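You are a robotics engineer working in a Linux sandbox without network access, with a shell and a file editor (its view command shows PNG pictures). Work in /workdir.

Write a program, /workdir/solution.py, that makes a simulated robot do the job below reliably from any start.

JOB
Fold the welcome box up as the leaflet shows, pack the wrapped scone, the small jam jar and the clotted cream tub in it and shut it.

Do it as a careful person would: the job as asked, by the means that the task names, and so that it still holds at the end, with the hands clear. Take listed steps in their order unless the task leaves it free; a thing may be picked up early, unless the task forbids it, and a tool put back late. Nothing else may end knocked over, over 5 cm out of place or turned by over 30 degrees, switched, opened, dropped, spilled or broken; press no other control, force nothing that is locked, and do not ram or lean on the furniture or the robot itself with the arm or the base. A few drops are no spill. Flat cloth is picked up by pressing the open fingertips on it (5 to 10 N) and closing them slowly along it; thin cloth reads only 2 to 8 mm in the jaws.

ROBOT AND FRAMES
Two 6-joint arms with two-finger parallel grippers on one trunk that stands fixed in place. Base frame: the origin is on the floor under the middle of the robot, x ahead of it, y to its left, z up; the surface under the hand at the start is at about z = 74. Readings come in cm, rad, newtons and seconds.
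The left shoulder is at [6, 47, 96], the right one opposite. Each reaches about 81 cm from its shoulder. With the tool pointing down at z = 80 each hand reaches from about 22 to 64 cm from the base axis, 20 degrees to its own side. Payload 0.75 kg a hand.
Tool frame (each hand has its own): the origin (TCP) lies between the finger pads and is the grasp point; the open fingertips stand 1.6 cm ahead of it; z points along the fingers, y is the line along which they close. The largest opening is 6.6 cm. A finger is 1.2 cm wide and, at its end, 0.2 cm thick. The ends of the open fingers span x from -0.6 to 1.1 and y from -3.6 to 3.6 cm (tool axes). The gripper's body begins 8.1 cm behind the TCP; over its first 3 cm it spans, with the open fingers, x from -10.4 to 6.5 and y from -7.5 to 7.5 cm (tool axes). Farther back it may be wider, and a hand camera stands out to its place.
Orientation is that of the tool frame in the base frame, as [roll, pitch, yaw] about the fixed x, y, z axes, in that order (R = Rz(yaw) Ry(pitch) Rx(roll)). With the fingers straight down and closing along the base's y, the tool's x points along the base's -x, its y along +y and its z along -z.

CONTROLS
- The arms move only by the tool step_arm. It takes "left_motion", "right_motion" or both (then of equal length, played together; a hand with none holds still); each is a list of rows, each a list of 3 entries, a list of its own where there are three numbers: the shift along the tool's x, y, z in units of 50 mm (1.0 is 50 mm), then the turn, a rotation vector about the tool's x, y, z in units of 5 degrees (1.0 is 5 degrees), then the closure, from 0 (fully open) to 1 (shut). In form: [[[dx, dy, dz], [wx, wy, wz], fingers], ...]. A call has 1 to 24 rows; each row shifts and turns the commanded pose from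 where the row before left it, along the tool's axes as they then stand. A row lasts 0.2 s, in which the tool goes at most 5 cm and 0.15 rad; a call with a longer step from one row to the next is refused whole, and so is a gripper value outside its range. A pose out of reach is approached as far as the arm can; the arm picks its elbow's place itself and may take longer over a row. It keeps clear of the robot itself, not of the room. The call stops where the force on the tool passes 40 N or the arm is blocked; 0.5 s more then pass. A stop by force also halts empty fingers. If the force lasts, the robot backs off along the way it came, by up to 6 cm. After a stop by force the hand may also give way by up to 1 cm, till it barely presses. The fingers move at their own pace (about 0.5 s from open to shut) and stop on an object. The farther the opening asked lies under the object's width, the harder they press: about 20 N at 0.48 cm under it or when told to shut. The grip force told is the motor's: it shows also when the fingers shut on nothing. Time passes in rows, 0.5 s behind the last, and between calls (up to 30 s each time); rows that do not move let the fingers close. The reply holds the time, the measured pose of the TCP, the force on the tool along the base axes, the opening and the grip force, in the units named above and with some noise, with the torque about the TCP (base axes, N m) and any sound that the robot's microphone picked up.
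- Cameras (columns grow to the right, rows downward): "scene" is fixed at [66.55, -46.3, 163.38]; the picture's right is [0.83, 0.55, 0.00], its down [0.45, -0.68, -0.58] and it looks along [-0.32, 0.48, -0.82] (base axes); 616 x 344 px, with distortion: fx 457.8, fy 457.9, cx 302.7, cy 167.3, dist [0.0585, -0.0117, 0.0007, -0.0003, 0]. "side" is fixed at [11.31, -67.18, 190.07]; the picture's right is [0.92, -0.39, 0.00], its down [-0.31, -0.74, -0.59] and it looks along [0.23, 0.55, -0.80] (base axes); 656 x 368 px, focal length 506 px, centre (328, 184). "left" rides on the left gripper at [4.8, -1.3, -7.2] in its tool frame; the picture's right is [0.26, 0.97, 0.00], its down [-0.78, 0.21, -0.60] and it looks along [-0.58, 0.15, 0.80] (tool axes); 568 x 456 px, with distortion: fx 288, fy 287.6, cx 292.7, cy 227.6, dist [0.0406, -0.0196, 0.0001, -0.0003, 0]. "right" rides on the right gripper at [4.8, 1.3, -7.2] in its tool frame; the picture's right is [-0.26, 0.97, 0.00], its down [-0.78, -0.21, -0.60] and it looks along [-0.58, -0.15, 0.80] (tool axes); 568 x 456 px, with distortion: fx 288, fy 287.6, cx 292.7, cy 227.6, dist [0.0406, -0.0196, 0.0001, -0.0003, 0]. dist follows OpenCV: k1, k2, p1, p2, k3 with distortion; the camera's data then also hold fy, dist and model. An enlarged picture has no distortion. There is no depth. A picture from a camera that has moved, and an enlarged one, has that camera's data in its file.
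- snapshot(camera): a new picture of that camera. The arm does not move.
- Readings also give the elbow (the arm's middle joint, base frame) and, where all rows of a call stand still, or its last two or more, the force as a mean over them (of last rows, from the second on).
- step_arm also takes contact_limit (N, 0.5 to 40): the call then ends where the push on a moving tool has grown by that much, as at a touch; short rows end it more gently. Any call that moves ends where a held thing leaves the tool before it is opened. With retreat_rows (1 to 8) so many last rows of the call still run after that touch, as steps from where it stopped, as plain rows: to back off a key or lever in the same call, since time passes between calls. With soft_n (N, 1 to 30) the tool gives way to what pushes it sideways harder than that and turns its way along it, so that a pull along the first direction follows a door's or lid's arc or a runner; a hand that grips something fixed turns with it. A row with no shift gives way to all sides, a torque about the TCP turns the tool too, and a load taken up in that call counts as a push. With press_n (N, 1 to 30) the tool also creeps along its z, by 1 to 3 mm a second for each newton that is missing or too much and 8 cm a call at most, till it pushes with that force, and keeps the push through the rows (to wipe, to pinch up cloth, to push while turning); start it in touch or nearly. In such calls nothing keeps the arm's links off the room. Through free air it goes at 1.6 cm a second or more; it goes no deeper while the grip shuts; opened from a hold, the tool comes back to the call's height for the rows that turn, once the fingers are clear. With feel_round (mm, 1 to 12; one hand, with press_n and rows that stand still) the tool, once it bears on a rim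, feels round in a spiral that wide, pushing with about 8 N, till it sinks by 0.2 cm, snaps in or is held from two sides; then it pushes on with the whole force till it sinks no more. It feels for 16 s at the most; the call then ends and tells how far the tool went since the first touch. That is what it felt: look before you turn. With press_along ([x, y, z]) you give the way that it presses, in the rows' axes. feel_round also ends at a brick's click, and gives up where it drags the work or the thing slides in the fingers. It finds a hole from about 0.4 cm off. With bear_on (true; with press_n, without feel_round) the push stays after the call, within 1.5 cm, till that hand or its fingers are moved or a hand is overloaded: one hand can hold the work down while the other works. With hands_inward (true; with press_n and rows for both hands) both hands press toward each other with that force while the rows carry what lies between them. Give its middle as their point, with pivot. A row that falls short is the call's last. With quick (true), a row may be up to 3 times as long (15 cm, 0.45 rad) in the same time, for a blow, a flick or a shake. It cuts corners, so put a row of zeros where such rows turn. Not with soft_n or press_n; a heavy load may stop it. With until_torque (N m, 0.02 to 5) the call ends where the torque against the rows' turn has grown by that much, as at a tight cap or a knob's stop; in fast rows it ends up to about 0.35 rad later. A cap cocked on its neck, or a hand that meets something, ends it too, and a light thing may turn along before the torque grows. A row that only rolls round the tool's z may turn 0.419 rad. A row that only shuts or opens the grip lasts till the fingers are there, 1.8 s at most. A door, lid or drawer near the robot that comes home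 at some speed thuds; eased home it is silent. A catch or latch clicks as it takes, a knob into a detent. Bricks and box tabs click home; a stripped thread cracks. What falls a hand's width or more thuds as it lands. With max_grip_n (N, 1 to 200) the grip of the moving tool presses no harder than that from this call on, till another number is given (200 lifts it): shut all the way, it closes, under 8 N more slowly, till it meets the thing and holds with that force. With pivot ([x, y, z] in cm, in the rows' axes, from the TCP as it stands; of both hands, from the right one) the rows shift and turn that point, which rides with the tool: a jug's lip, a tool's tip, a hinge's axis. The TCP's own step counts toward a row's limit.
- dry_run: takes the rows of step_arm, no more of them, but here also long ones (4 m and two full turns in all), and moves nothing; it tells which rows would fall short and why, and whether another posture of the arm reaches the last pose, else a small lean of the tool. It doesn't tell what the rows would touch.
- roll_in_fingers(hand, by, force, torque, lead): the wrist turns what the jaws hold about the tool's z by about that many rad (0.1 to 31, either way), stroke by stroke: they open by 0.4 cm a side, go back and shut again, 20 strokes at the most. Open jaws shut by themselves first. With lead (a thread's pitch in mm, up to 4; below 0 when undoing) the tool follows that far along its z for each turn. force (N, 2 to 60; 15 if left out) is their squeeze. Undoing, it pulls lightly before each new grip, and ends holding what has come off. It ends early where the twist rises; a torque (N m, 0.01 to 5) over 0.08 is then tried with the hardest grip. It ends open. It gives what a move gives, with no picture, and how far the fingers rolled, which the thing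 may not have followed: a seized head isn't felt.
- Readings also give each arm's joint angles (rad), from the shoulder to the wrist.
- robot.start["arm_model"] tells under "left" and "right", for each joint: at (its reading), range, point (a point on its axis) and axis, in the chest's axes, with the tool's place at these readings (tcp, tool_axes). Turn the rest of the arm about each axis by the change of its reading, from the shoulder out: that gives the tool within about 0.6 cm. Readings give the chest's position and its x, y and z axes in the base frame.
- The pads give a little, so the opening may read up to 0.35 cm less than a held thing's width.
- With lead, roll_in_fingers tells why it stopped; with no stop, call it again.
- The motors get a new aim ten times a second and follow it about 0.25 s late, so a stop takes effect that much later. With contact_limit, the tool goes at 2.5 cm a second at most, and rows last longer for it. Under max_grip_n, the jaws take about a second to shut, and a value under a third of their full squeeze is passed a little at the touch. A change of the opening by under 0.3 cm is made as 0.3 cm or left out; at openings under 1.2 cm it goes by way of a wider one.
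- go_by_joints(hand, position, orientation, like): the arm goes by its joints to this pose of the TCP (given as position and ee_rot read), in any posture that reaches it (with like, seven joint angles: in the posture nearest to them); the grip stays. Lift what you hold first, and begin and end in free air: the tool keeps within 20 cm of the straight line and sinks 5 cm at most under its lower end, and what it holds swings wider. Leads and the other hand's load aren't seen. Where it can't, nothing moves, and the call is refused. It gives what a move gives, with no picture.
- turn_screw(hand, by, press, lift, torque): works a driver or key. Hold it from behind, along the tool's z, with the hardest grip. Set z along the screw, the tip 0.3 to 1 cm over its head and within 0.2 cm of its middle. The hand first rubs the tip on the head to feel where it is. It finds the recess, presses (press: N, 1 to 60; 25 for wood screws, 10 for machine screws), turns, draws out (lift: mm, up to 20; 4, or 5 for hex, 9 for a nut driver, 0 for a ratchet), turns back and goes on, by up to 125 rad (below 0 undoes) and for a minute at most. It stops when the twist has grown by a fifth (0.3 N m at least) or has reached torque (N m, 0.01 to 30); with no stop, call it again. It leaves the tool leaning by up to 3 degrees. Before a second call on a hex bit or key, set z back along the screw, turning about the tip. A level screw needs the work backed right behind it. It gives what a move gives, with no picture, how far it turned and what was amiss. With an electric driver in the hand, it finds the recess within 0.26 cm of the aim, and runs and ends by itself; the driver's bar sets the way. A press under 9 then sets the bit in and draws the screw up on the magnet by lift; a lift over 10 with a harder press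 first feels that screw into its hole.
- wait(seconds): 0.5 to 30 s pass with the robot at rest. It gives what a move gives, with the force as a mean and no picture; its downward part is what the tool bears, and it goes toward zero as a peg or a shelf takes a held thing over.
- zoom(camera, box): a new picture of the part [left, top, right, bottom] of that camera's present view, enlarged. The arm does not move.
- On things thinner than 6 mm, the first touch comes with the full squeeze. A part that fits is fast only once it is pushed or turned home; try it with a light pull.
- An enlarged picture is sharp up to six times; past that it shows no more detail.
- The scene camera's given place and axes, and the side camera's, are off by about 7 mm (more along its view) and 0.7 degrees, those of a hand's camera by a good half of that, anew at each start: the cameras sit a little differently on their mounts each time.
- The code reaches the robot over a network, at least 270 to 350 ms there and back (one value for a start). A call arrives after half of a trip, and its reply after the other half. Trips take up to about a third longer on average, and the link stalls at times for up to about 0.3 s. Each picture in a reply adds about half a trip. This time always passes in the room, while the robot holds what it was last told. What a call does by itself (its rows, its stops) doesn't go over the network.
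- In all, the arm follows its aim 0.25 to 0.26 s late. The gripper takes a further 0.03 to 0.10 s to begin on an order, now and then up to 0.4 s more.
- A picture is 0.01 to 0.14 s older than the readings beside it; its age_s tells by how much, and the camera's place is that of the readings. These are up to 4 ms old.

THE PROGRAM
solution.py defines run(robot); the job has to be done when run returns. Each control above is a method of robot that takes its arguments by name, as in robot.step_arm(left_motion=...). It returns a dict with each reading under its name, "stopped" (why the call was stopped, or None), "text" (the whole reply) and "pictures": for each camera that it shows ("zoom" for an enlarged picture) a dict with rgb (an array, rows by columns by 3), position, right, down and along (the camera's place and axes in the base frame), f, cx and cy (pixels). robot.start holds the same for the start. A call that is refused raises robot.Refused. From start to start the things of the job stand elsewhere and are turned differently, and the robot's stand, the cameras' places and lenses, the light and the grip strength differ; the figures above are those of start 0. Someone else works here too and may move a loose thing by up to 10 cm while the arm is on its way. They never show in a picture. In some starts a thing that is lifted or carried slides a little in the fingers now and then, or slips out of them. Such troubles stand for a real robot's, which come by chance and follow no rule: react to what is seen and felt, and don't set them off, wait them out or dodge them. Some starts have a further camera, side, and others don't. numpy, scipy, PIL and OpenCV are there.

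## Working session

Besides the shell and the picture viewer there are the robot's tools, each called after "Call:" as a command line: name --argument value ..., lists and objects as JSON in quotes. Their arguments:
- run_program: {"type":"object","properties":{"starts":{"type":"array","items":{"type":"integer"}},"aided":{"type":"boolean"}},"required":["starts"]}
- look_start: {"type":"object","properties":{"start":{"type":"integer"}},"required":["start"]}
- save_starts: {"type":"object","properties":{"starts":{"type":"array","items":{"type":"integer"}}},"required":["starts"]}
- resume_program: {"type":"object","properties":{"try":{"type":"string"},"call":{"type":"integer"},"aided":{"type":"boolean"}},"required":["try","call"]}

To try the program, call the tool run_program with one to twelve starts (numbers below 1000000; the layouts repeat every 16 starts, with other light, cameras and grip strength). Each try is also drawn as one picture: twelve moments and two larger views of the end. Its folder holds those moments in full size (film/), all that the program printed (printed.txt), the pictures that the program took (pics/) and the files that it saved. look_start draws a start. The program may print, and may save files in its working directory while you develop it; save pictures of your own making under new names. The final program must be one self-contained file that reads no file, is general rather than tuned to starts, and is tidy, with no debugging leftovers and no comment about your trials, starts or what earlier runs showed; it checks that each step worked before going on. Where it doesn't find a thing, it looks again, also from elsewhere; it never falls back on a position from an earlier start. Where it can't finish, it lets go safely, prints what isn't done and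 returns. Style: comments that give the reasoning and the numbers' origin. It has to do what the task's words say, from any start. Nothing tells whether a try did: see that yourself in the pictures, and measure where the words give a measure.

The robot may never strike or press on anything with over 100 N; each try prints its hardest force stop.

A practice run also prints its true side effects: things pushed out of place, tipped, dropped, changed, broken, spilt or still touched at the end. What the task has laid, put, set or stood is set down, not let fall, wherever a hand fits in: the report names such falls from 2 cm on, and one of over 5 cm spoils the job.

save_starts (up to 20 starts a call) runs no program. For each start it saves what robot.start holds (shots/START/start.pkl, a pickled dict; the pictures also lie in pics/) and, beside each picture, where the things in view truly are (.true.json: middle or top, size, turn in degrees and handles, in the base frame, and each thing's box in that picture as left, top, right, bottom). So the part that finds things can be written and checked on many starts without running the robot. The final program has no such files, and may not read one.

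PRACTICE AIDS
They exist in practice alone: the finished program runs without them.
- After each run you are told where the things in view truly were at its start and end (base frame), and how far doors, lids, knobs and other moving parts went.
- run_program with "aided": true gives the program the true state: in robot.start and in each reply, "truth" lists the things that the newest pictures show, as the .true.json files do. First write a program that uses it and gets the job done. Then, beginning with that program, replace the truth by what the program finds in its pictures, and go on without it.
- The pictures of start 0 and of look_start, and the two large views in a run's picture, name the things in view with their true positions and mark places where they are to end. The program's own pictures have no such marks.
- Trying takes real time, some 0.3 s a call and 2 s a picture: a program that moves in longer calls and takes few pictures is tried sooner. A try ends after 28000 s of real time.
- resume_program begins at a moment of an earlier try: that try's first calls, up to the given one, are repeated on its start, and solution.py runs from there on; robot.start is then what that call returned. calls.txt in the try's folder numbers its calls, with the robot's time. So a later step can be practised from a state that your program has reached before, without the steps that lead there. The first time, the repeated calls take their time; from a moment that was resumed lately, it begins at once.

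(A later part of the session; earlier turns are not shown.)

```bash
cd /workdir; cat src/p6_job.py
```

```text
# ---------------------------------------------------------------- the job

HOLD_N = 17.0
GRIP_Z = 1.1
LOCKED = {"front": 90, "top": 90, "inner": 90}
# A crease's stiffness (N cm / rad for each cm of its length). Held at an angle, it comes to
# rest at KEEP times that angle less SLACK degrees, within some seconds.
CREASE, KEEP, SLACK = 0.95, 0.623, 4.3


def spring(angle, length):
    """The torque (N cm) that holds a crease at this angle a moment after it got there."""
    return CREASE * length * min(1, angle / 20)


def spatula(arm, heading, turn=0.0):
    """Open fingers, one over the other, leant as far as the lower one clears the table."""
    return about(UP, np.radians(turn)) @ tool_axes(heading, 0, 55 * arm.side)


def lower(axes):
    return -np.sign(axes[2, 1])


def through(*states, step=7.0):
    """Fold angles, in small steps through the given ones."""
    out = [np.array(states[0], float)]
    for a, b in zip(states, states[1:]):
        count = int(np.abs(np.subtract(b, a)).sum() / step) + 1
        out += list(np.linspace(a, b, count + 1)[1:])
    return out


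def over(xy, heading, lean, height, width=OPEN, shut=False):
    """Fingertips level on both sides of a point, the hand leant back from its heading."""
    R = about(UP, np.radians(heading)) @ tool_axes(0, -lean)
    return Way(np.array([*xy, TABLE + height]) - R @ TIP, R, width, shut=shut)


# Where the box stands while its lid is worked on and it is packed: both hands reach all of it.
LID_PLACE = Box(35.5, 3.5, 0)


def side_place(s):
    """Where the box stands while a side is folded: both hands stay clear of the platform and the leaflet."""
    return Box(37.25 - 1.75 * s, 5, 0)


def bearing(arm, xy):
    to = np.asarray(xy) - arm.chain.points[1][:2]
    return np.degrees(np.arctan2(to[1], to[0]))


class Job(Scout):
    def hold(self, arm, at, lean, width=OPEN):
        """Presses the box down on the table with both fingertips."""
        def tips(height, newtons=0.0):
            return self.box.touch(np.array([*at, BOARD + height]), UP, leaning(arm, lean), width, 0, newtons)
        self.bring({arm: tips(2)})
        self.rig.move(arm, tips(0), tips(0, HOLD_N), speed=0.8)

    def let_go(self, arm, wider, back):
        way = arm.way()
        wide = Way(way.p, way.R, way.width + wider)
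        self.rig.move(arm, wide, wide, wide, wide.back(back))

    def pinch(self, arm, newtons):
        width = self.rig.squeeze(arm, newtons)
        if not 0.08 < width < 0.7:
            raise Trouble("the fingers missed the card")
        return width

    # ------------------------------------------------------------ moving the box

    def carry(self, arm, goal, lift=0.4):
        """Slides the gripped box to the goal."""
        start, way = self.box, arm.way()
        at, axes = start.local(way.p), start.axes.T @ way.R

        def held(f, height):
            # It is drawn near and turned before it goes far sideways, lest it sweep things off the table's far side.
            early = min(1, 2 * f)
            box = Box(*(start.origin + (early, f, 0) * (goal.origin - start.origin))[:2], start.yaw + early * (goal.yaw - start.yaw))
            return Way(box.point(at) + UP * height, box.axes @ axes, way.width, shut=True)

        self.rig.move(arm, *[held(f, lift) for f in np.linspace(0, 1, 5)], held(1, 0), speed=1.2)
        self.box = Box(*goal.origin[:2], goal.yaw, start.folds)

    def grip_ear(self, s):
        """Pinches a flat back ear across its width, one fingertip in the slit beside the back wall.
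        The slit is too narrow to aim at. So the fingers are set as a gauge, the outer one nudges
        the ear's edge, and the inner one, which is then over the slit, is let down."""
        arm = self.left
        self.put_aside(self.right)
        for width in (4.83, 4.88, 4.78) * 2:
            def outer(x, z, tilt, newtons=0):
                return self.box.way((s * x, 9.6, z), tool_axes(-90 * s, s * tilt), width, 1, -UP * newtons)
            self.bring({arm: outer(14.3, 1, 5)})
            self.rig.move(arm, outer(14.3, 0, 5), outer(14.3, 0, 5, 4), speed=0.4)
            floor = self.tip_of(arm, 1)[2]
            self.rig.move(arm, outer(14.3, floor + 0.2, 5), outer(13.4, floor + 0.12, 5), speed=0.3)
            x = s * self.tip_of(arm, 1)[0] - 0.3
            self.rig.move(arm, outer(x, floor, 5), outer(x, floor, 5, 3), outer(x, floor, 0, 6), speed=0.2)
            if self.tip_of(arm, -1)[2] < floor + 0.22 and abs(self.rig.squeeze(arm, 12) - 4.67) < 0.15:
                self.box = Box(*self.box.point((self.tip_of(arm, 1)[0] - s * 13.59, 0, 0))[:2], self.box.yaw, self.box.folds)
                return
            say(self, 'missed', arm, 1)
            self.release(arm)
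            self.look(arm, near=(6 * s, 6))
        raise Trouble("the flat box could not be gripped")

    def on_side(self, arm, s, along, lean, angle, width, shut=False):
        name = NEAR_FAR[s] + " side"
        return self.box.way(self.box.but(**{name: angle}).on(name, (s * 11.5, along, BOARD / 2)),
                            leaning(arm, lean, s * (90 - angle)), width, shut=shut)

    def grip_side(self, arm, s, along, lean):
        """Pinches a standing side by its faces and holds it upright: a crease that is pulled open,
        if only by the box's weight, stays open."""
        name = NEAR_FAR[s] + " side"
        way = self.on_side(arm, s, along, lean, self.box.folds[name], 3.0)
        self.put_aside(self.other(arm))
        self.bring({arm: way.back(4.0)})
        self.rig.move(arm, way, speed=1.5)
        self.rig.move(arm, self.on_side(arm, s, along, lean, 90, self.pinch(arm, 12), True), speed=1.0)
        self.box = self.box.but(**{name: min(90.5, self.box.folds[name] + 1)})

    def place_box(self, goal, slack, turn=7):
        """Takes the box to where both hands can work on it, unless it is within so many cm and degrees of there."""
        if np.linalg.norm(goal.origin - self.box.origin) < slack and abs(self.box.yaw) < turn:
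            return
        grips = [(arm, s, 2 * arm.side, lean) for lean in (15, 30) for s in (-1, 1) for arm in self.rig.arms
                 if self.box.folds[NEAR_FAR[s] + " side"] > 75 and self.box.point((s * SIDE_X, 0, 0))[0] > NEAR_X + 5]
        grip = next((grip for grip in grips if all(grip[0].reaches(self.on_side(*grip, 90, 3.0).back(by)) for by in (0, 7))), None)
        if grip:
            self.grip_side(*grip)
        else:
            self.grip_ear(min(self.sides(), key=lambda s: self.box.folds[NEAR_FAR[s] + " side"] > 12))
        arm = grip[0] if grip else self.left
        self.carry(arm, goal)
        self.let_go(arm, 2.5 if grip else 0.6, 4)
        self.look(arm)

    def sides(self):
        """Both sides, the near one first unless the hand would meet the robot's platform there."""
        return (-1, 1) if self.box.point((-14.3, 9.6, 0))[0] > NEAR_X + 5.5 else (1, -1)

    # ------------------------------------------------------------ folding

    def tilt_side(self, s):
        """Turns the gripped ear, and the side with it, about the side's crease; the table holds the base level."""
        goal = side_place(s)
        if max(self.box.folds[name + " side"] for name in NEAR_FAR.values()) > 75:
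            self.place_box(goal, 1.5, 4.5)
        self.grip_ear(s)
        if np.linalg.norm(goal.origin - self.box.origin) > 1.5 or abs(self.box.yaw) > 4:
            self.carry(self.left, goal)
        way, name, ways = self.left.way(), f"{NEAR_FAR[s]} back ear", []
        # The ear is bent up first, or else the slit would close on the fingertip and wedge it out.
        for side, ear in through((0, 0), (2, 17), (50, 17), step=5):
            R, t = self.box.but(**{NEAR_FAR[s] + " side": side, name: ear}).placing(name)
            ways.append(Way(self.box.point(R @ self.box.local(way.p) + t), self.box.axes @ R @ self.box.axes.T @ way.R, way.width, shut=True))
        self.rig.move(self.left, *ways, speed=0.6)
        say(self, 'tilted', self.left, -1)
        self.rig.rest(4)
        self.let_go(self.left, 0.8, 3.0)
        say(self, 'free')

    def sweep_ways(self, panel, edge, axes, start, end, length):
        """Waypoints that fold a raised panel with the inner face of an open finger, 1 cm beyond its edge."""
        _, _, crease, out = PANELS[panel]
        out = np.array([*out, 0.0])
        finger, radius = np.sign(axes[:, 1] @ out), (np.array(edge) - crease) @ out[:2]
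        slope = np.degrees(np.arctan2(-axes[:, 2] @ out, -axes[2, 2])) + 4
        flat, ways = np.array([*edge, 0.0]), []
        for a in np.linspace(start, end, int((end - start) / 7) + 2):
            along, across = cosd(a) * out + sind(a) * UP, cosd(a) * UP - sind(a) * out
            b = max(a, 90 - slope)
            at = self.box.but(**{panel: a}).on(panel, flat) - 1.0 * (cosd(b) * out + sind(b) * UP)
            at[2] = max(at[2], 0.4 + corner(axes)[2])
            torque = spring(a, length) * min(1, (a - start) / 25)
            ways.append(self.box.way(at, axes, OPEN, finger, across * torque / (radius - 0.6) - 2 * along * (a < 70)))
        return [ways[0].moved(self.box.axes @ out * 1.5)] + ways

    def push_through(self, arm, ways, speed=0.5, waits=0, **options):
        """Pushes through the waypoints while the other hand holds the box down. Both arms yield
        by about 0.3 cm a newton: the holding one leans against the push, and what both still
        give is measured and made up for."""
        holder, lag = self.other(arm), np.zeros(3)
        start, hold = holder.tip(), holder.push
        for part in [ways[k:k + 6] for k in range(0, len(ways), 6)] + [ways[-1:]] * waits:
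            moved = (holder.tip() - start) * (1, 1, 0)
            if np.linalg.norm(moved) > 1.5:
                raise Trouble("the box slid away")
            shift = moved + lag
            steps = arm.line([Way(way.p + shift, way.R, way.width, way.push) for way in part], speed)
            self.rig.play({arm: steps, holder: [(holder.q, holder.closure, hold - push * (1, 1, 0))
                                                for _, _, push in steps]}, **options)
            if len(part) == 1:
                self.rig.rest(1.5)
            lag += 0.6 * (part[-1].p + (holder.tip() - start) * (1, 1, 0) - arm.pose()[0])
            lag /= max(1, np.linalg.norm(lag) / 0.7)
        return hold

    def sweep(self, arm, ways, waits=3, back=10):
        self.retreat(arm, ways, self.push_through(arm, ways, waits=waits), back)

    def retreat(self, arm, ways, hold, back=10):
        holder, away = self.other(arm), [way.moved(0) for way in ways[:-back:-2]]
        steps = arm.line(away + [away[-1].moved(UP * 3)], 2.0)
        self.rig.play({arm: steps, holder: [(holder.q, holder.closure, hold)]})

    def fold_side(self, s):
        """From 140 degrees on, the ears' lower corners meet the base. It takes some 80 N cm to get past that."""
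        arm, name, axes = self.left, NEAR_FAR[s] + " side", leaning(self.left, 22)
        self.place_box(side_place(s), 3)
        self.put_aside(arm)
        self.hold(self.right, (-2 * s, -2), 33)
        self.look(arm)
        ways = self.sweep_ways(name, (13.78 * s, 2.5), axes, self.box.folds[name] - 2, 138, 15.6)
        self.bring({arm: ways[0]})
        start, finger = self.right.tip(), np.sign(s * axes[0, 1])
        hold = self.push_through(arm, ways)
        for newtons in np.arange(13, 31, 2.5):
            tip = self.tip_of(arm, finger) - (self.right.tip() - start) @ self.box.axes * (1, 1, 0) - corner(axes)
            inward, up = SIDE_X - s * tip[0], tip[2] - AXIS_Z
            angle = 180 - np.degrees(np.arctan2(up, inward) - AXIS_Z / np.hypot(up, inward))
            if angle > 152.5:
                break
            last, down = arm.way(), self.box.axes @ (-s * 0.25 * X - UP)
            self.rig.play({arm: arm.line([Way(last.p + 0.12 * (down - s * 0.3 * self.box.axes @ X), last.R, OPEN, down * newtons)]),
                           self.right: [(self.right.q, self.right.closure, hold - down * (1, 1, 0) * newtons * 0.5)]})
        self.rig.rest(6)
        say(self, 'held', arm, finger)
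        self.retreat(arm, ways, hold)
        self.release(self.right)

    def ear_ways(self, arm, s, e, end=150):
        """The ear is pushed by the outer finger, which goes round it: first its face, then its edge, then its back."""
        name, ways = f"{NEAR_FAR[s]} {FRONT_BACK[e]} ear", []
        start = self.box.folds[name]
        for a, in through((start - 25,), (end,), step=10):
            at, normal = self.box.but(**{name: a, NEAR_FAR[s] + " side": 90}).outside(name, (s * 10.9, e * (EAR_Y + 4.4)))
            axes = leaning(arm, np.interp(a, (0, 60), (0, 33)), -s * 26 * max(0, -cosd(a)))
            ways.append(self.box.touch(at, normal, axes, np.interp(a, (0, 70), (OPEN, 1.5)), np.sign(s * axes[0, 1]), 0.7 * (a > start)))
        return ways

    def fold_ear(self, s, e):
        """The other hand holds the side upright, for the ear's push would lean it in at first and out later."""
        arm, holder = (self.left, self.right) if e > 0 else (self.right, self.left)
        goal = Box(37.7 - 1.8 * s, 3, 0)
        self.place_box(goal, 6)
        self.grip_side(holder, s, -3.0 * e, 22)
        if np.linalg.norm(goal.origin - self.box.origin) > 1.2 or abs(self.box.yaw) > 3:
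            self.carry(holder, goal)
        self.bear_down(holder)
        self.look(arm)
        ways = self.ear_ways(arm, s, e)
        self.bring({arm: ways[0]})
        self.sweep(arm, ways, 2, 8)
        self.let_go(holder, 2.5, 4)

    def bear_down(self, arm, newtons=10):
        way = arm.way()
        self.rig.move(arm, Way(way.p, way.R, way.width, -UP * newtons, True), loose=True)

    def slip_under(self, arm, at, axes, goal):
        """The other hand lifts one end of the box by its near side, and lays it down on this hand's lower finger."""
        holder = self.other(arm)
        grip = (holder, -1, -2.0 if holder is self.left else 5.8, 15)
        if self.box.origin[0] < 33 or not all(holder.reaches(self.on_side(*grip, 90, 3.0).back(by)) for by in (0, 7)):
            self.place_box(goal, 0)
        self.grip_side(*grip)
        self.carry(holder, goal)
        self.look(arm, near=np.multiply(at, 0.6))
        down, way = holder.way(), self.box.way((*at, 0.6), axes, OPEN, lower(axes))
        end = np.sign(at[1])
        pivot, tip_up = self.box.point((0, -end * WALL_Y, 0)), about(self.box.axes @ X, end * np.radians(11))
        self.rig.move(holder, Way(pivot + tip_up @ (down.p - pivot) + UP * 0.3, tip_up @ down.R, down.width, shut=True), speed=1.5)
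        self.bring({arm: way.moved(-4.5 * unit(way.R[:, 2] * (1, 1, 0)))})
        self.rig.settle(arm)
        self.rig.move(arm, way, speed=1.5)
        self.rig.move(holder, down.moved(0), speed=1.0)
        self.let_go(holder, 2.5, 4)

    def lever(self, arm, panel, flat, axes, names, states, newtons):
        """Waypoints at which the lower fingertip pushes a panel's outside through these fold angles."""
< truncated lines 290-317 >
..., speed=0.8)
        else:
            self.hold_for_front()
            now = self.box.folds["front"], self.box.folds["top"] + self.box.folds["inner"] - 6
            self.bring({arm: pinch(*now, 3.0, False, 0, 0).back(4.5)})
            self.rig.move(arm, pinch(*now, 3.0, False, 0, 0), speed=1.0)
        width = self.pinch(arm, 20)
        say(self, 'pinched', arm)
        self.rig.move(arm, *[pinch(*state, width, True, 3) for state in through(now, (8, 98))], speed=0.5)
        self.rig.rest(5)
        say(self, 'hook', arm)
        self.rig.move(arm, *[pinch(*state, width, True) for state in through((8, 98), (52, 57))], speed=0.5)
        self.rig.rest(4)
        say(self, 'wall', arm)
        self.rig.move(arm, pinch(36, 57, width, True), speed=1.0)
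        self.let_go(arm, 2.5, 4)
        self.release(self.left)

    def roll_front(self):
        """The open jaws take in the hook, and the lower finger raises the wall. Then the upper one
        rolls the inner wall over the ears, and the fingers shut on both walls."""
        self.hold_for_front()
        arm, now = self.right, self.box.folds["front"]

        def behind(front, newtons=0.0):
            at, normal = self.box.but(front=front).outside("front", (2.4, -(WALL_Y + 4.9)))
            return self.box.way(at, tool_axes(0, 0, -np.interp(front, (30, 88), (55, 64))), OPEN, -1, -normal * newtons)

        def astride(front, top, inner, height):
            box = self.box.but(front=front, top=top, inner=inner)
            at, normal = box.outside("inner", (2.4, -(INNER_Y + 3.6)))
            return self.box.astride(box.outside("front", (2.4, -(WALL_Y + height)))[0], at, -normal * 3)

        first = behind(max(now - 15, 9))
        self.bring({arm: first.back(6)})
        self.rig.move(arm, first, speed=1.5)
        ways = [behind(front, 3) for front, in through((now,), (88,), step=6)]
        ways += [astride(*state) for state in through((88, 0, 40, 4.9), (88, 4, 70, 4.0), (88, 10, 90, 2.6),
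                                                      (89, 15, 115, 2.2), (90, 35, 122, 2.2), (90, 50, 122, 2.2))]
        self.push_through(arm, ways, max_grip_n=20, loose=True)
        width = self.rig.squeeze(arm, 20)
        say(self, 'squeezed', arm, 1)
        if not 0.4 < width < 2:
            raise Trouble("the inner wall did not come over")
        self.box = self.box.but(**LOCKED)
        self.seat_front()

    def seat_front(self):
        """The pinch leaves the wall's top slanting, with the tabs over their slots. It is eased and drawn
        down, so that the inner wall can slide, while the other hand presses the tabs into the slots.
        They take up to 25 N, and the top crease some more, so in the end both hands press."""
        left, right = self.left, self.right

        def ridge(arm, z, newtons=0):
            return self.box.way((-6.9 * arm.side, -7.6, z), leaning(arm, 20, -17 * arm.side), 0.0, 0, -UP * newtons)

        def press(newtons, *arms):
            self.rig.play({arm: arm.line([ridge(arm, 5.7, newtons)], 0.4) for arm in arms}, loose=True)
            self.rig.rest(2.5)
            say(self, 'N%d L%.0f' % (newtons, self.rig.force(left)[2]), right, 1)

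        self.release(left, 6)
        self.rig.move(left, ridge(left, 8.5))
        self.rig.settle(left)
        self.rig.move(left, ridge(left, 5.9), ridge(left, 5.8, 8), speed=0.6, loose=True)
        self.rig.squeeze(right, 6)
        self.rig.heard = ""
        self.bear_down(right)
        for newtons in (14, 20, 22):
            if "click" not in self.rig.heard:
                press(newtons, left)
        self.bear_down(right, 0)
        self.let_go(right, 2.0, 5.5)
        self.rig.move(right, right.way().moved(self.box.axes @ (3, -1, 2)))
        self.bring({right: ridge(right, 8)})
        self.rig.settle(right)
        self.rig.move(right, ridge(right, 5.8), speed=0.6)
        press(20, left, right)
        self.release(right, 3)
        self.release(left, 3)

    def fold_wing(self, s):
        arm, name = self.left, NEAR_FAR[s] + " wing"
        axes, flat = spatula(arm, 90 + 90 * s, -10 * s), (s * (WING_X + 3.2), 24.6)
        self.slip_under(arm, flat, axes, Box(36.5 - 2 * s, -12.5, 0))
        self.hold(self.right, (-1.5 * s, 20), 30)
        self.sweep(arm, self.lever(arm, name, flat, axes, (name,), through((10,), (168,)), lambda a: spring(a, 14) / 3.2 + 5 * max(0, (a - 120) / 50)))
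        self.release(self.right)

    def fold_flap(self):
        arm, flat = self.left, (0, FLAP_Y + 2.6)

        def pinch(back, lid, flap, width, shut=False, pull=0):
            at = self.box.but(back=back, lid=lid, flap=flap).on("flap", (*flat, BOARD / 2))
            return self.box.way(at, tool_axes(0, 0, 90 - back - lid - flap), width, 0 if shut else lower(spatula(arm, 0)), Y * pull, shut)

        self.slip_under(arm, flat, spatula(arm, 0), LID_PLACE)
        self.hold(self.right, (0, -1), 38)
        self.rig.move(arm, pinch(12, 6, 17, OPEN), pinch(12, 6, 17, 1.3), speed=0.8)
        width = self.pinch(arm, 20)
        say(self, 'pinched', arm)
        self.rig.move(arm, *[pinch(*state, width, True, 3) for state in through((12, 6, 17), (3, 1, 108))], speed=0.5)
        self.rig.rest(5)
        say(self, 'hook', arm)
        self.rig.move(arm, *[pinch(*state, width, True) for state in through((3, 1, 108), (20, 6, 75), (66, 6, 62))], speed=0.7)
        self.rig.rest(4)
        say(self, 'wall', arm)
        self.rig.move(arm, *[pinch(*state, width, True) for state in through((66, 6, 62), (30, 3, 62))], speed=1.5)
        self.let_go(arm, 2.5, 4)
        self.release(self.right)

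    # ------------------------------------------------------------ the food

    def food_but(self, name):
        return [place for other, place in self.food.items() if other != name]

    def walls(self):
        points = outline_points(self.box)
        return points[points[:, 2] > TABLE + 1]

    def grasp(self, arm, name, at, lean):
        """The heading at which the hand reaches a thing standing there, with its fingers clear of the others; or None."""
        for heading in bearing(arm, at) + np.array([0, 20, -20, 40, -40, 60, -60, 80, -80]):
            way = over(at, heading, lean, GRIP_Z)
            fingers = [way.p + way.R @ (TIP + (0, s * 3.9, 0)) for s in (-1, 1)]
            if (distances(fingers, self.food_but(name)).min() > 3.8 and distances(fingers, self.walls()).min() > 1.2
                    and arm.reaches(way)):
                return heading
        return None

    def pick(self, arm, name, lean):
        """Looks again from right above the thing, for it may have been moved, and takes it gently."""
        self.put_aside(self.other(arm))
        for attempt in range(4):
            heading = self.grasp(arm, name, self.food[name], lean)
            if heading is None:
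                raise Trouble(f"the {name} is out of reach")
            self.bring({arm: over(self.food[name], heading, lean, 7.0)})
            score, at = spot(self.scan(arm), name, self.food[name], 12)
            say(self, '%s %.2f off %s' % (name, score, np.round(at - self.food[name], 1)))
            if score < 0.6:
                raise Trouble(f"the {name} is not where it was")
            moved, self.food[name] = np.linalg.norm(at - self.food[name]), at
            if moved < 1.5:
                break
        self.rig.move(arm, over(at, heading, lean, 4.3), speed=1.5)
        self.rig.settle(arm)
        self.rig.move(arm, over(at, heading, lean, GRIP_Z), speed=1.0)
        # Soft food keeps a dent from 7 N on.
        if abs(self.rig.squeeze(arm, 4) - FOOD[name][2]) > 0.6:
            raise Trouble(f"the fingers missed the {name}")
        return heading

    def transfer(self, arm, name, lean, goal, heading, floor):
        """Carries a thing as low as what lies between allows, in case it slips, and sets it down."""
        first = self.pick(arm, name, lean)
        count = int(np.linalg.norm(goal - self.food[name]) / 2) + 2
        path = np.linspace(self.food[name], goal, count)
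        lifts = np.select([distances(path, self.walls()) < 7, distances(path, self.food_but(name)) < 7], [6.5, 4.0], 1.3)
        lifts[-1] = max(lifts[-1], 6.5 * (floor > 0))
        ways = [over(xy, turn, lean, GRIP_Z + lift, arm.width, True)
                for xy, turn, lift in zip(path, np.linspace(first, heading, count), ndimage.maximum_filter1d(lifts, 3))]

        def down(height, width):
            return over(goal, heading, lean, floor + GRIP_Z + height, width, width == arm.width)

        self.carried = arm
        self.rig.move(arm, *ways, speed=2.2)
        self.rig.move(arm, down(1.3, arm.width), speed=1.5)
        self.rig.settle(arm)
        self.rig.move(arm, down(0.15, arm.width), speed=0.6)
        self.carried = None
        if abs(self.rig.opening(arm) - FOOD[name][2]) > 0.6:
            raise Trouble(f"the {name} slipped from the fingers")
        wide = down(0.15, min(OPEN, arm.width + 1.0))
        self.rig.move(arm, wide, wide, wide, wide.moved(UP * 6.5), speed=1.5)
        self.food[name] = goal

    def park(self, name):
        """Sets a thing down on bare table beyond the box's room or, from where only the left
        hand reaches it, at a place that both hands reach."""
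        others = self.food_but(name) + list(outline_points(self.box))
        # The places nearest to the box's room and well inside the table come first.
        spots = sorted(np.mgrid[54:67:1.5, -34:-13:1.5].reshape(2, -1).T, key=lambda at: at[0] + abs(at[1] + 25) + 9 * (at[1] < -26))
        spots += list(np.mgrid[52:47:-2, -2:-9:-2].reshape(2, -1).T)
        spots = [at for at, gap in zip(spots, distances(spots, others))
                 if gap > 7 and self.bare[np.linalg.norm(MAP[..., :2] - at, axis=2) < 3.5].mean() > 0.9]
        for arm, lean in [(self.right, lean) for lean in (10, 20, 27, 34, 42)] + [(self.left, lean) for lean in (27, 34, 42)]:
            for at in spots if self.grasp(arm, name, self.food[name], lean) is not None else []:
                heading = self.grasp(arm, name, at, lean)
                if heading is not None:
                    return self.transfer(arm, name, lean, at, heading, 0.0)
        raise Trouble(f"there is no place to move the {name} to")

    def pack(self, name):
        """The things stand clear of the wings, which come down along the sides, and of each other's fingers."""
        u, v, turn = {"scone": (-3.5, 2.2, 0), "jar": (3.6, 2.5, 38), "tub": (0, -3.1, 90)}[name]
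        self.place_box(LID_PLACE, 2.5)
        goal = self.box.point((u, v, 0))[:2]
        if np.linalg.norm(self.food[name] - goal) > 1.2:
            if self.grasp(self.right, name, self.food[name], 20) is None:
                self.park(name)
            self.transfer(self.right, name, 20, goal, self.box.yaw + turn, BOARD)
            score, at = spot(self.rig.picture(self.right), name, goal, 2.5, BOARD)
            say(self, '%s in the box %.2f off %s' % (name, score, np.round(at - goal, 1)))
            if score < 0.5 or np.linalg.norm(at - goal) > 1.2:
                raise Trouble(f"the {name} is not in its place")
        self.packed.add(name)

    # ------------------------------------------------------------ shutting

    def on_lid(self, arm, back, lid, newtons, short=4.5):
        at, normal = self.box.but(back=back, lid=lid).outside("lid", (0, FLAP_Y - short))
        lean = np.interp(back + lid, (100, 150), (60, 42)) if arm is self.left else 25
        return self.box.touch(at, normal, leaning(arm, lean), 0.0, 0, newtons)

    def lower_lid(self):
        left, right = self.left, self.right

        def ridge(z, newtons=0):
            return self.box.way((0, -7.85, z), leaning(right, 45), 0.0, 0, -UP * newtons)

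        self.place_box(LID_PLACE, 2.5)
        self.put_aside(left)
        self.bring({right: ridge(7.5)})
        self.rig.settle(right)
        self.rig.move(right, ridge(5.9), ridge(5.9, 12), speed=0.8)
        self.look(left)
        now = self.box.folds
        ways = [self.on_lid(left, back, lid, 1.5) for back, lid in through((now["back"] - 3, now["lid"]), (88, max(8, now["lid"])), (90, max(52, now["lid"])), step=4)]
        self.bring({left: ways[0].moved(8 * self.box.axes @ Y)})
        self.rig.move(left, ways[0], speed=1.0)
        self.push_through(left, ways, speed=0.8)
        self.rig.move(right, ridge(5.9), ridge(7), ridge(9).moved(-5 * self.box.axes @ Y), speed=1.5)
        self.rig.move(left, self.on_lid(left, 90, 58, 1.5), self.on_lid(left, 90, 64, 1.5), speed=0.8)
        self.box = self.box.but(back=89.5, lid=64)
        self.look(right, outcomes=[{"lid": 64, "flap": now["flap"]}])
        self.tuck()

    def tuck(self):
        left, right, (lid, flap) = self.left, self.right, (self.box.folds[name] for name in ("lid", "flap"))

        def astride(lid, flap, newtons=0.0, less=0.0):
            box = self.box.but(back=89, lid=lid, flap=flap)
            return self.box.astride(box.outside("flap", (3, FLAP_Y + 2.7))[0], box.outside("lid", (3, FLAP_Y - 3.0))[0], Y * newtons - UP, less)

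        def on_top(lid, lean, newtons=1.0):
            return self.box.way(self.box.but(back=89, lid=lid).outside("lid", (3, FLAP_Y - 3.0))[0], tool_axes(0, 0, -lean), OPEN, 1, -UP * newtons)

        def behind(gap, newtons=0.0):
            at, normal = self.box.but(back=89).outside("back", (1, WALL_Y + 4.0))
            return self.box.touch(at + gap * normal, normal, leaning(left, 40), 5.0, 0, newtons)

        self.bring({right: on_top(lid - 10, 8, 0)})
        self.rig.settle(right)
        self.rig.move(right, on_top(68, 8), speed=0.6, max_grip_n=20)
        say(self, 'took', right, 1)
        self.rig.move(left, left.way().back(3), behind(3.5).moved(UP * 4), behind(1.5), speed=2.0)
        self.rig.settle(left)
        self.rig.move(left, behind(0, 1), speed=0.5)
        say(self, 'behind', left)
        self.rig.move(right, astride(68, flap - 5), speed=0.6)
        say(self, 'near', right, -1)
        for path in (((68, flap), (68, 110)), ((68, 110), (78, 107))):
            states = through(*path, step=8)
            force = [5 * (b - flap) / (110 - flap) for a, b in states]
            self.rig.play({left: sum((left.line([behind(0, 1 + f)]) for f in force[-1:]), []),
                           right: right.line([astride(*state, f, 0.03 * f) for state, f in zip(states, force)], 0.6)}, loose=True)
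            say(self, 'bent', right, -1)
        self.rig.play({left: left.line([behind(0, 1)]), right: right.line([astride(78, 85), on_top(78, 18)], 0.6)}, loose=True)
        say(self, 'in', right, 1)
        for lid in (84, 89, 91, 92):
            self.rig.move(right, on_top(lid, 18, 3), speed=0.4)
            say(self, 'l%.0f' % lid, right, 1)
        self.rig.rest(4)
        self.release(right, 5)
        say(self, 'free')
        self.rig.move(left, behind(3), behind(3).moved(UP * 6))
        self.box = self.box.but(back=89, lid=91)
```

```bash
cd /workdir; sed -n 286,320p src/p6_job.py; cat src/p7_plan.py; cat src/p1_geom.py
```

```text
        self.let_go(holder, 2.5, 4)

    def lever(self, arm, panel, flat, axes, names, states, newtons):
        """Waypoints at which the lower fingertip pushes a panel's outside through these fold angles."""
        ways = []
        for state in states:
            at, normal = self.box.but(**dict(zip(names, state))).outside(panel, flat)
            at[2] = max(at[2], 0.6)
            ways.append(self.box.touch(at, normal, axes, OPEN, lower(axes), newtons(*state)))
        return ways

    def hold_for_front(self):
        self.place_box(Box(37.5, -6, 0), 3)
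        self.put_aside(self.right)
        self.hold(self.left, (-2.3, 1.5), 28, 4.0)
        self.look(self.right, near=(0, -6))

    def raise_front(self):
        """Pushed at its end, the front would fold at its first crease only. So the inner wall is
        pinched and turned up, which bends the front into a hook, and then the wall is raised."""
        arm, flat = self.right, (2.8, -(INNER_Y + 2.8))

        def pinch(front, inner, width, shut=False, pull=0, finger=lower(spatula(arm, 0))):
            at = self.box.but(front=front, top=6, inner=inner).on("inner", (*flat, BOARD / 2))
            axes = tool_axes(0, 0, front + 6 + inner - 90)
            return self.box.way(at, axes, width, 0 if shut else finger, -Y * pull, shut)

        now = (19, 10)
        if self.box.folds["front"] + self.box.folds["inner"] < 40:
            self.slip_under(arm, flat, spatula(arm, 0), Box(37.5, -6, 0))
            self.hold(self.left, (-2.3, 1.5), 28, 4.0)
            self.rig.move(arm, pinch(*now, OPEN), pinch(*now, 1.3), speed=0.8)
        else:
            self.hold_for_front()
            now = self.box.folds["front"], self.box.folds["top"] + self.box.folds["inner"] - 6

    # ------------------------------------------------------------ the plan

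    carried = None
    prepared = False

    def prepare(self):
        """The right camera sees a blank that lies far to the left too poorly for a good calibration."""
        self.look(self.left)
        self.feel_fingers(self.left)
        if self.box.origin[1] > 13:
            self.place_box(side_place(-1), 0)
            self.survey()
            self.feel_fingers(self.left)
        self.feel_fingers(self.right)
        self.prepared = True

    def steps(self):
        """What is left to do, in the leaflet's order: a name, the action, and the folds that it may leave."""
        folds = self.box.folds
        if folds["flap"] < 40:
            for name, (x, y) in sorted(self.food.items(), key=lambda item: -item[1][0]):
                # The box and the hands need the table up to here.
                if x < (53 if y < -12 else 56):
                    yield f"move the {name} out of the way", partial(self.park, name), None
        if not self.prepared:
            yield "calibrate the arms", self.prepare, [{}]
        if folds["front"] != 90:
            for s in sorted(self.sides(), key=lambda s: folds[NEAR_FAR[s] + " side"] < 14):
                side, ears = NEAR_FAR[s] + " side", [f"{NEAR_FAR[s]} {end} ear" for end in FRONT_BACK.values()]
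                if folds[side] < 14:
                    yield "lift the " + side, partial(self.tilt_side, s), [{side: 23}]
                if folds[side] < 83:
                    yield "fold the " + side, partial(self.fold_side, s), [{side: 93} | dict.fromkeys(ears, -42),
                                                                           {side: 70} | dict.fromkeys(ears, 0.1)]
            for s, e in ((1, -1), (1, 1), (-1, 1), (-1, -1)):
                side, ear = NEAR_FAR[s] + " side", f"{NEAR_FAR[s]} {FRONT_BACK[e]} ear"
                if folds[ear] < 78:
                    yield "fold the " + ear, partial(self.fold_ear, s, e), [{ear: 90.1}, {ear: 30}]
            if folds["front"] < 17 or folds["top"] + folds["inner"] < 44:
                yield "raise the front", self.raise_front, [dict(zip(LOCKED, state)) for state in ((25, 2, 54), (10, 2, 10))]
            yield "lock the front", self.roll_front, [LOCKED, dict(zip(LOCKED, (52, 35, 79)))]
        if folds["flap"] < 40:
            for s in (-1, 1):
                wing = NEAR_FAR[s] + " wing"
                if folds[wing] < 80:
                    yield "fold the " + wing, partial(self.fold_wing, s), [{wing: 102}, {wing: 50}]
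            yield "fold the lid's flap", self.fold_flap, [{"back": 25, "lid": 3, "flap": 59}, {"back": 3, "lid": 1, "flap": 30}]
        for name in FOOD:
            if name not in self.packed:
                yield "pack the " + name, partial(self.pack, name), None
        if folds["back"] + folds["lid"] < 170:
            yield "shut the box", self.lower_lid, [{"back": 88, "lid": 92}, {"back": 55, "lid": 55}, {"back": 55, "lid": 20}]

    def withdraw(self):
        """Lets go of whatever the hands hold or touch, and draws them back the way that they point."""
        for arm in self.rig.arms:
            with suppress(Stopped, Trouble):
                way, arm.width = arm.way(), self.rig.opening(arm)
                if arm is self.carried and arm.width > 3:
                    self.rig.move(arm, way.moved(UP * (TABLE + GRIP_Z + BOARD - arm.tip()[2])), speed=0.8, contact_limit=8)
            with suppress(Stopped, Trouble):
                self.let_go(arm, min(1.5, OPEN - arm.width), 3)
        self.carried = None

    def persist(self, action, *args, **options):
        """Does something that does no harm when it is repeated, such as looking, until it goes through."""
        for _ in range(2):
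            with suppress(Stopped, Trouble):
                return action(*args, **options)
            say(self, '! again')
            self.withdraw()
        return action(*args, **options)

    def attempt(self, name, action, outcomes):
        """Does a step and looks what came of it."""
        try:
            action()
        except (Stopped, Trouble) as trouble:
            say(self, '! %s' % trouble)
            self.withdraw()
            if outcomes is None:
                self.persist(self.find_food)
            outcomes = [{}] + (outcomes or [])
        if outcomes is not None:
            self.persist(self.look, self.left, self.right, outcomes=outcomes, near=(0, 8 * (self.box.folds["front"] == 90)))
        # A front that is not locked springs back by some 40 degrees.
        if self.box.folds["front"] > 78:
            self.box = self.box.but(**LOCKED)

    def work(self):
        self.persist(self.survey)
        self.persist(self.find_food)
        tries = Counter()
        while step := next(self.steps(), None):
            tries[step[0]] += 1
            if tries[step[0]] > 7:
                raise Trouble("could not " + step[0])
            self.attempt(*step)
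import re
from collections import Counter
from contextlib import suppress
from copy import copy
from functools import partial

import cv2
import numpy as np
from scipy import ndimage
from scipy.optimize import least_squares
from scipy.spatial.transform import Rotation

TABLE = 74.0
UP = np.array([0.0, 0.0, 1.0])


class Trouble(Exception):
    """A step did not work, and trying it again did not help."""


# ---------------------------------------------------------------- geometry

def unit(v):
    v = np.asarray(v, float)
    return v / np.linalg.norm(v)


def cross(a, b):
    return np.array([a[1] * b[2] - a[2] * b[1], a[2] * b[0] - a[0] * b[2], a[0] * b[1] - a[1] * b[0]])


def about(axis, angle):
    """The rotation by angle (rad) about a unit axis."""
    x, y, z = axis
    c, s = np.cos(angle), np.sin(angle)
    k = 1 - c
    return np.array([[c + k * x * x, k * x * y - s * z, k * x * z + s * y],
                     [k * x * y + s * z, c + k * y * y, k * y * z - s * x],
                     [k * x * z - s * y, k * y * z + s * x, c + k * z * z]])


def from_vector(w):
    angle = np.linalg.norm(w)
    return about(np.asarray(w) / angle, angle) if angle > 1e-12 else np.eye(3)


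def to_vector(R):
    return Rotation.from_matrix(R).as_rotvec()


def nearest_rotation(M):
    u, _, vt = np.linalg.svd(np.asarray(M, float))
    return u @ vt


def sind(a):
    return np.sin(np.radians(a))


def cosd(a):
    return np.cos(np.radians(a))


def tool_axes(heading, lean_x=0.0, lean_y=0.0):
    """Tool axes for fingers pointing down, with the big camera sticking out toward heading and
    the gripper's body leant toward +x and +y (all in degrees)."""
    return (about((0, 1, 0), np.radians(lean_x)) @ about((1, 0, 0), -np.radians(lean_y))
            @ about(UP, np.radians(heading)) @ np.diag([-1.0, 1.0, -1.0]))


class Chain:
    """One arm's kinematics. The third of the seven joints told is a dummy that never turns."""

    USED = [0, 1, 3, 4, 5, 6]

    def __init__(self, model, chest):
        self.q0 = np.array(model["at"])[self.USED]
        self.limits = np.array(model["range"])[self.USED]
        self.points = np.array(model["point"])[self.USED] + chest
        self.axes = np.array([unit(model["axis"][j]) for j in self.USED])
        self.p0 = np.array(model["tcp"]) + chest
        self.R0 = nearest_rotation(np.array(model["tool_axes"]).T)

    def links(self, q):
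        """The tool's place and axes, and each joint's point and axis."""
        R, t = np.eye(3), np.zeros(3)
        points, axes = np.empty((6, 3)), np.empty((6, 3))
        for j in range(6):
            points[j], axes[j] = R @ self.points[j] + t, R @ self.axes[j]
            R = R @ about(self.axes[j], q[j] - self.q0[j])
            t = points[j] - R @ self.points[j]
        return R @ self.p0 + t, R @ self.R0, points, axes

    def pose(self, q):
        return self.links(q)[:2]

    def solve(self, p, R, q):
        """Damped Newton steps from q; gives the joint angles and what is left of the error (cm)."""
        q = np.array(q, float)
        for _ in range(60):
            at, axes_at, points, axes = self.links(q)
            # A radian counts as 20 cm, the length of the hand.
            error = np.r_[p - at, 20 * to_vector(R @ axes_at.T)]
            if np.linalg.norm(error) < 2e-3:
                break
            J = np.vstack([np.cross(axes, at - points).T, 20 * axes.T])
            step = np.linalg.solve(J.T @ J + 0.2 * np.eye(6), J.T @ error)
            q = np.clip(q + step * min(1, 0.4 / (np.abs(step).max() + 1e-9)), *self.limits.T)
        return q, np.linalg.norm(error)
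```

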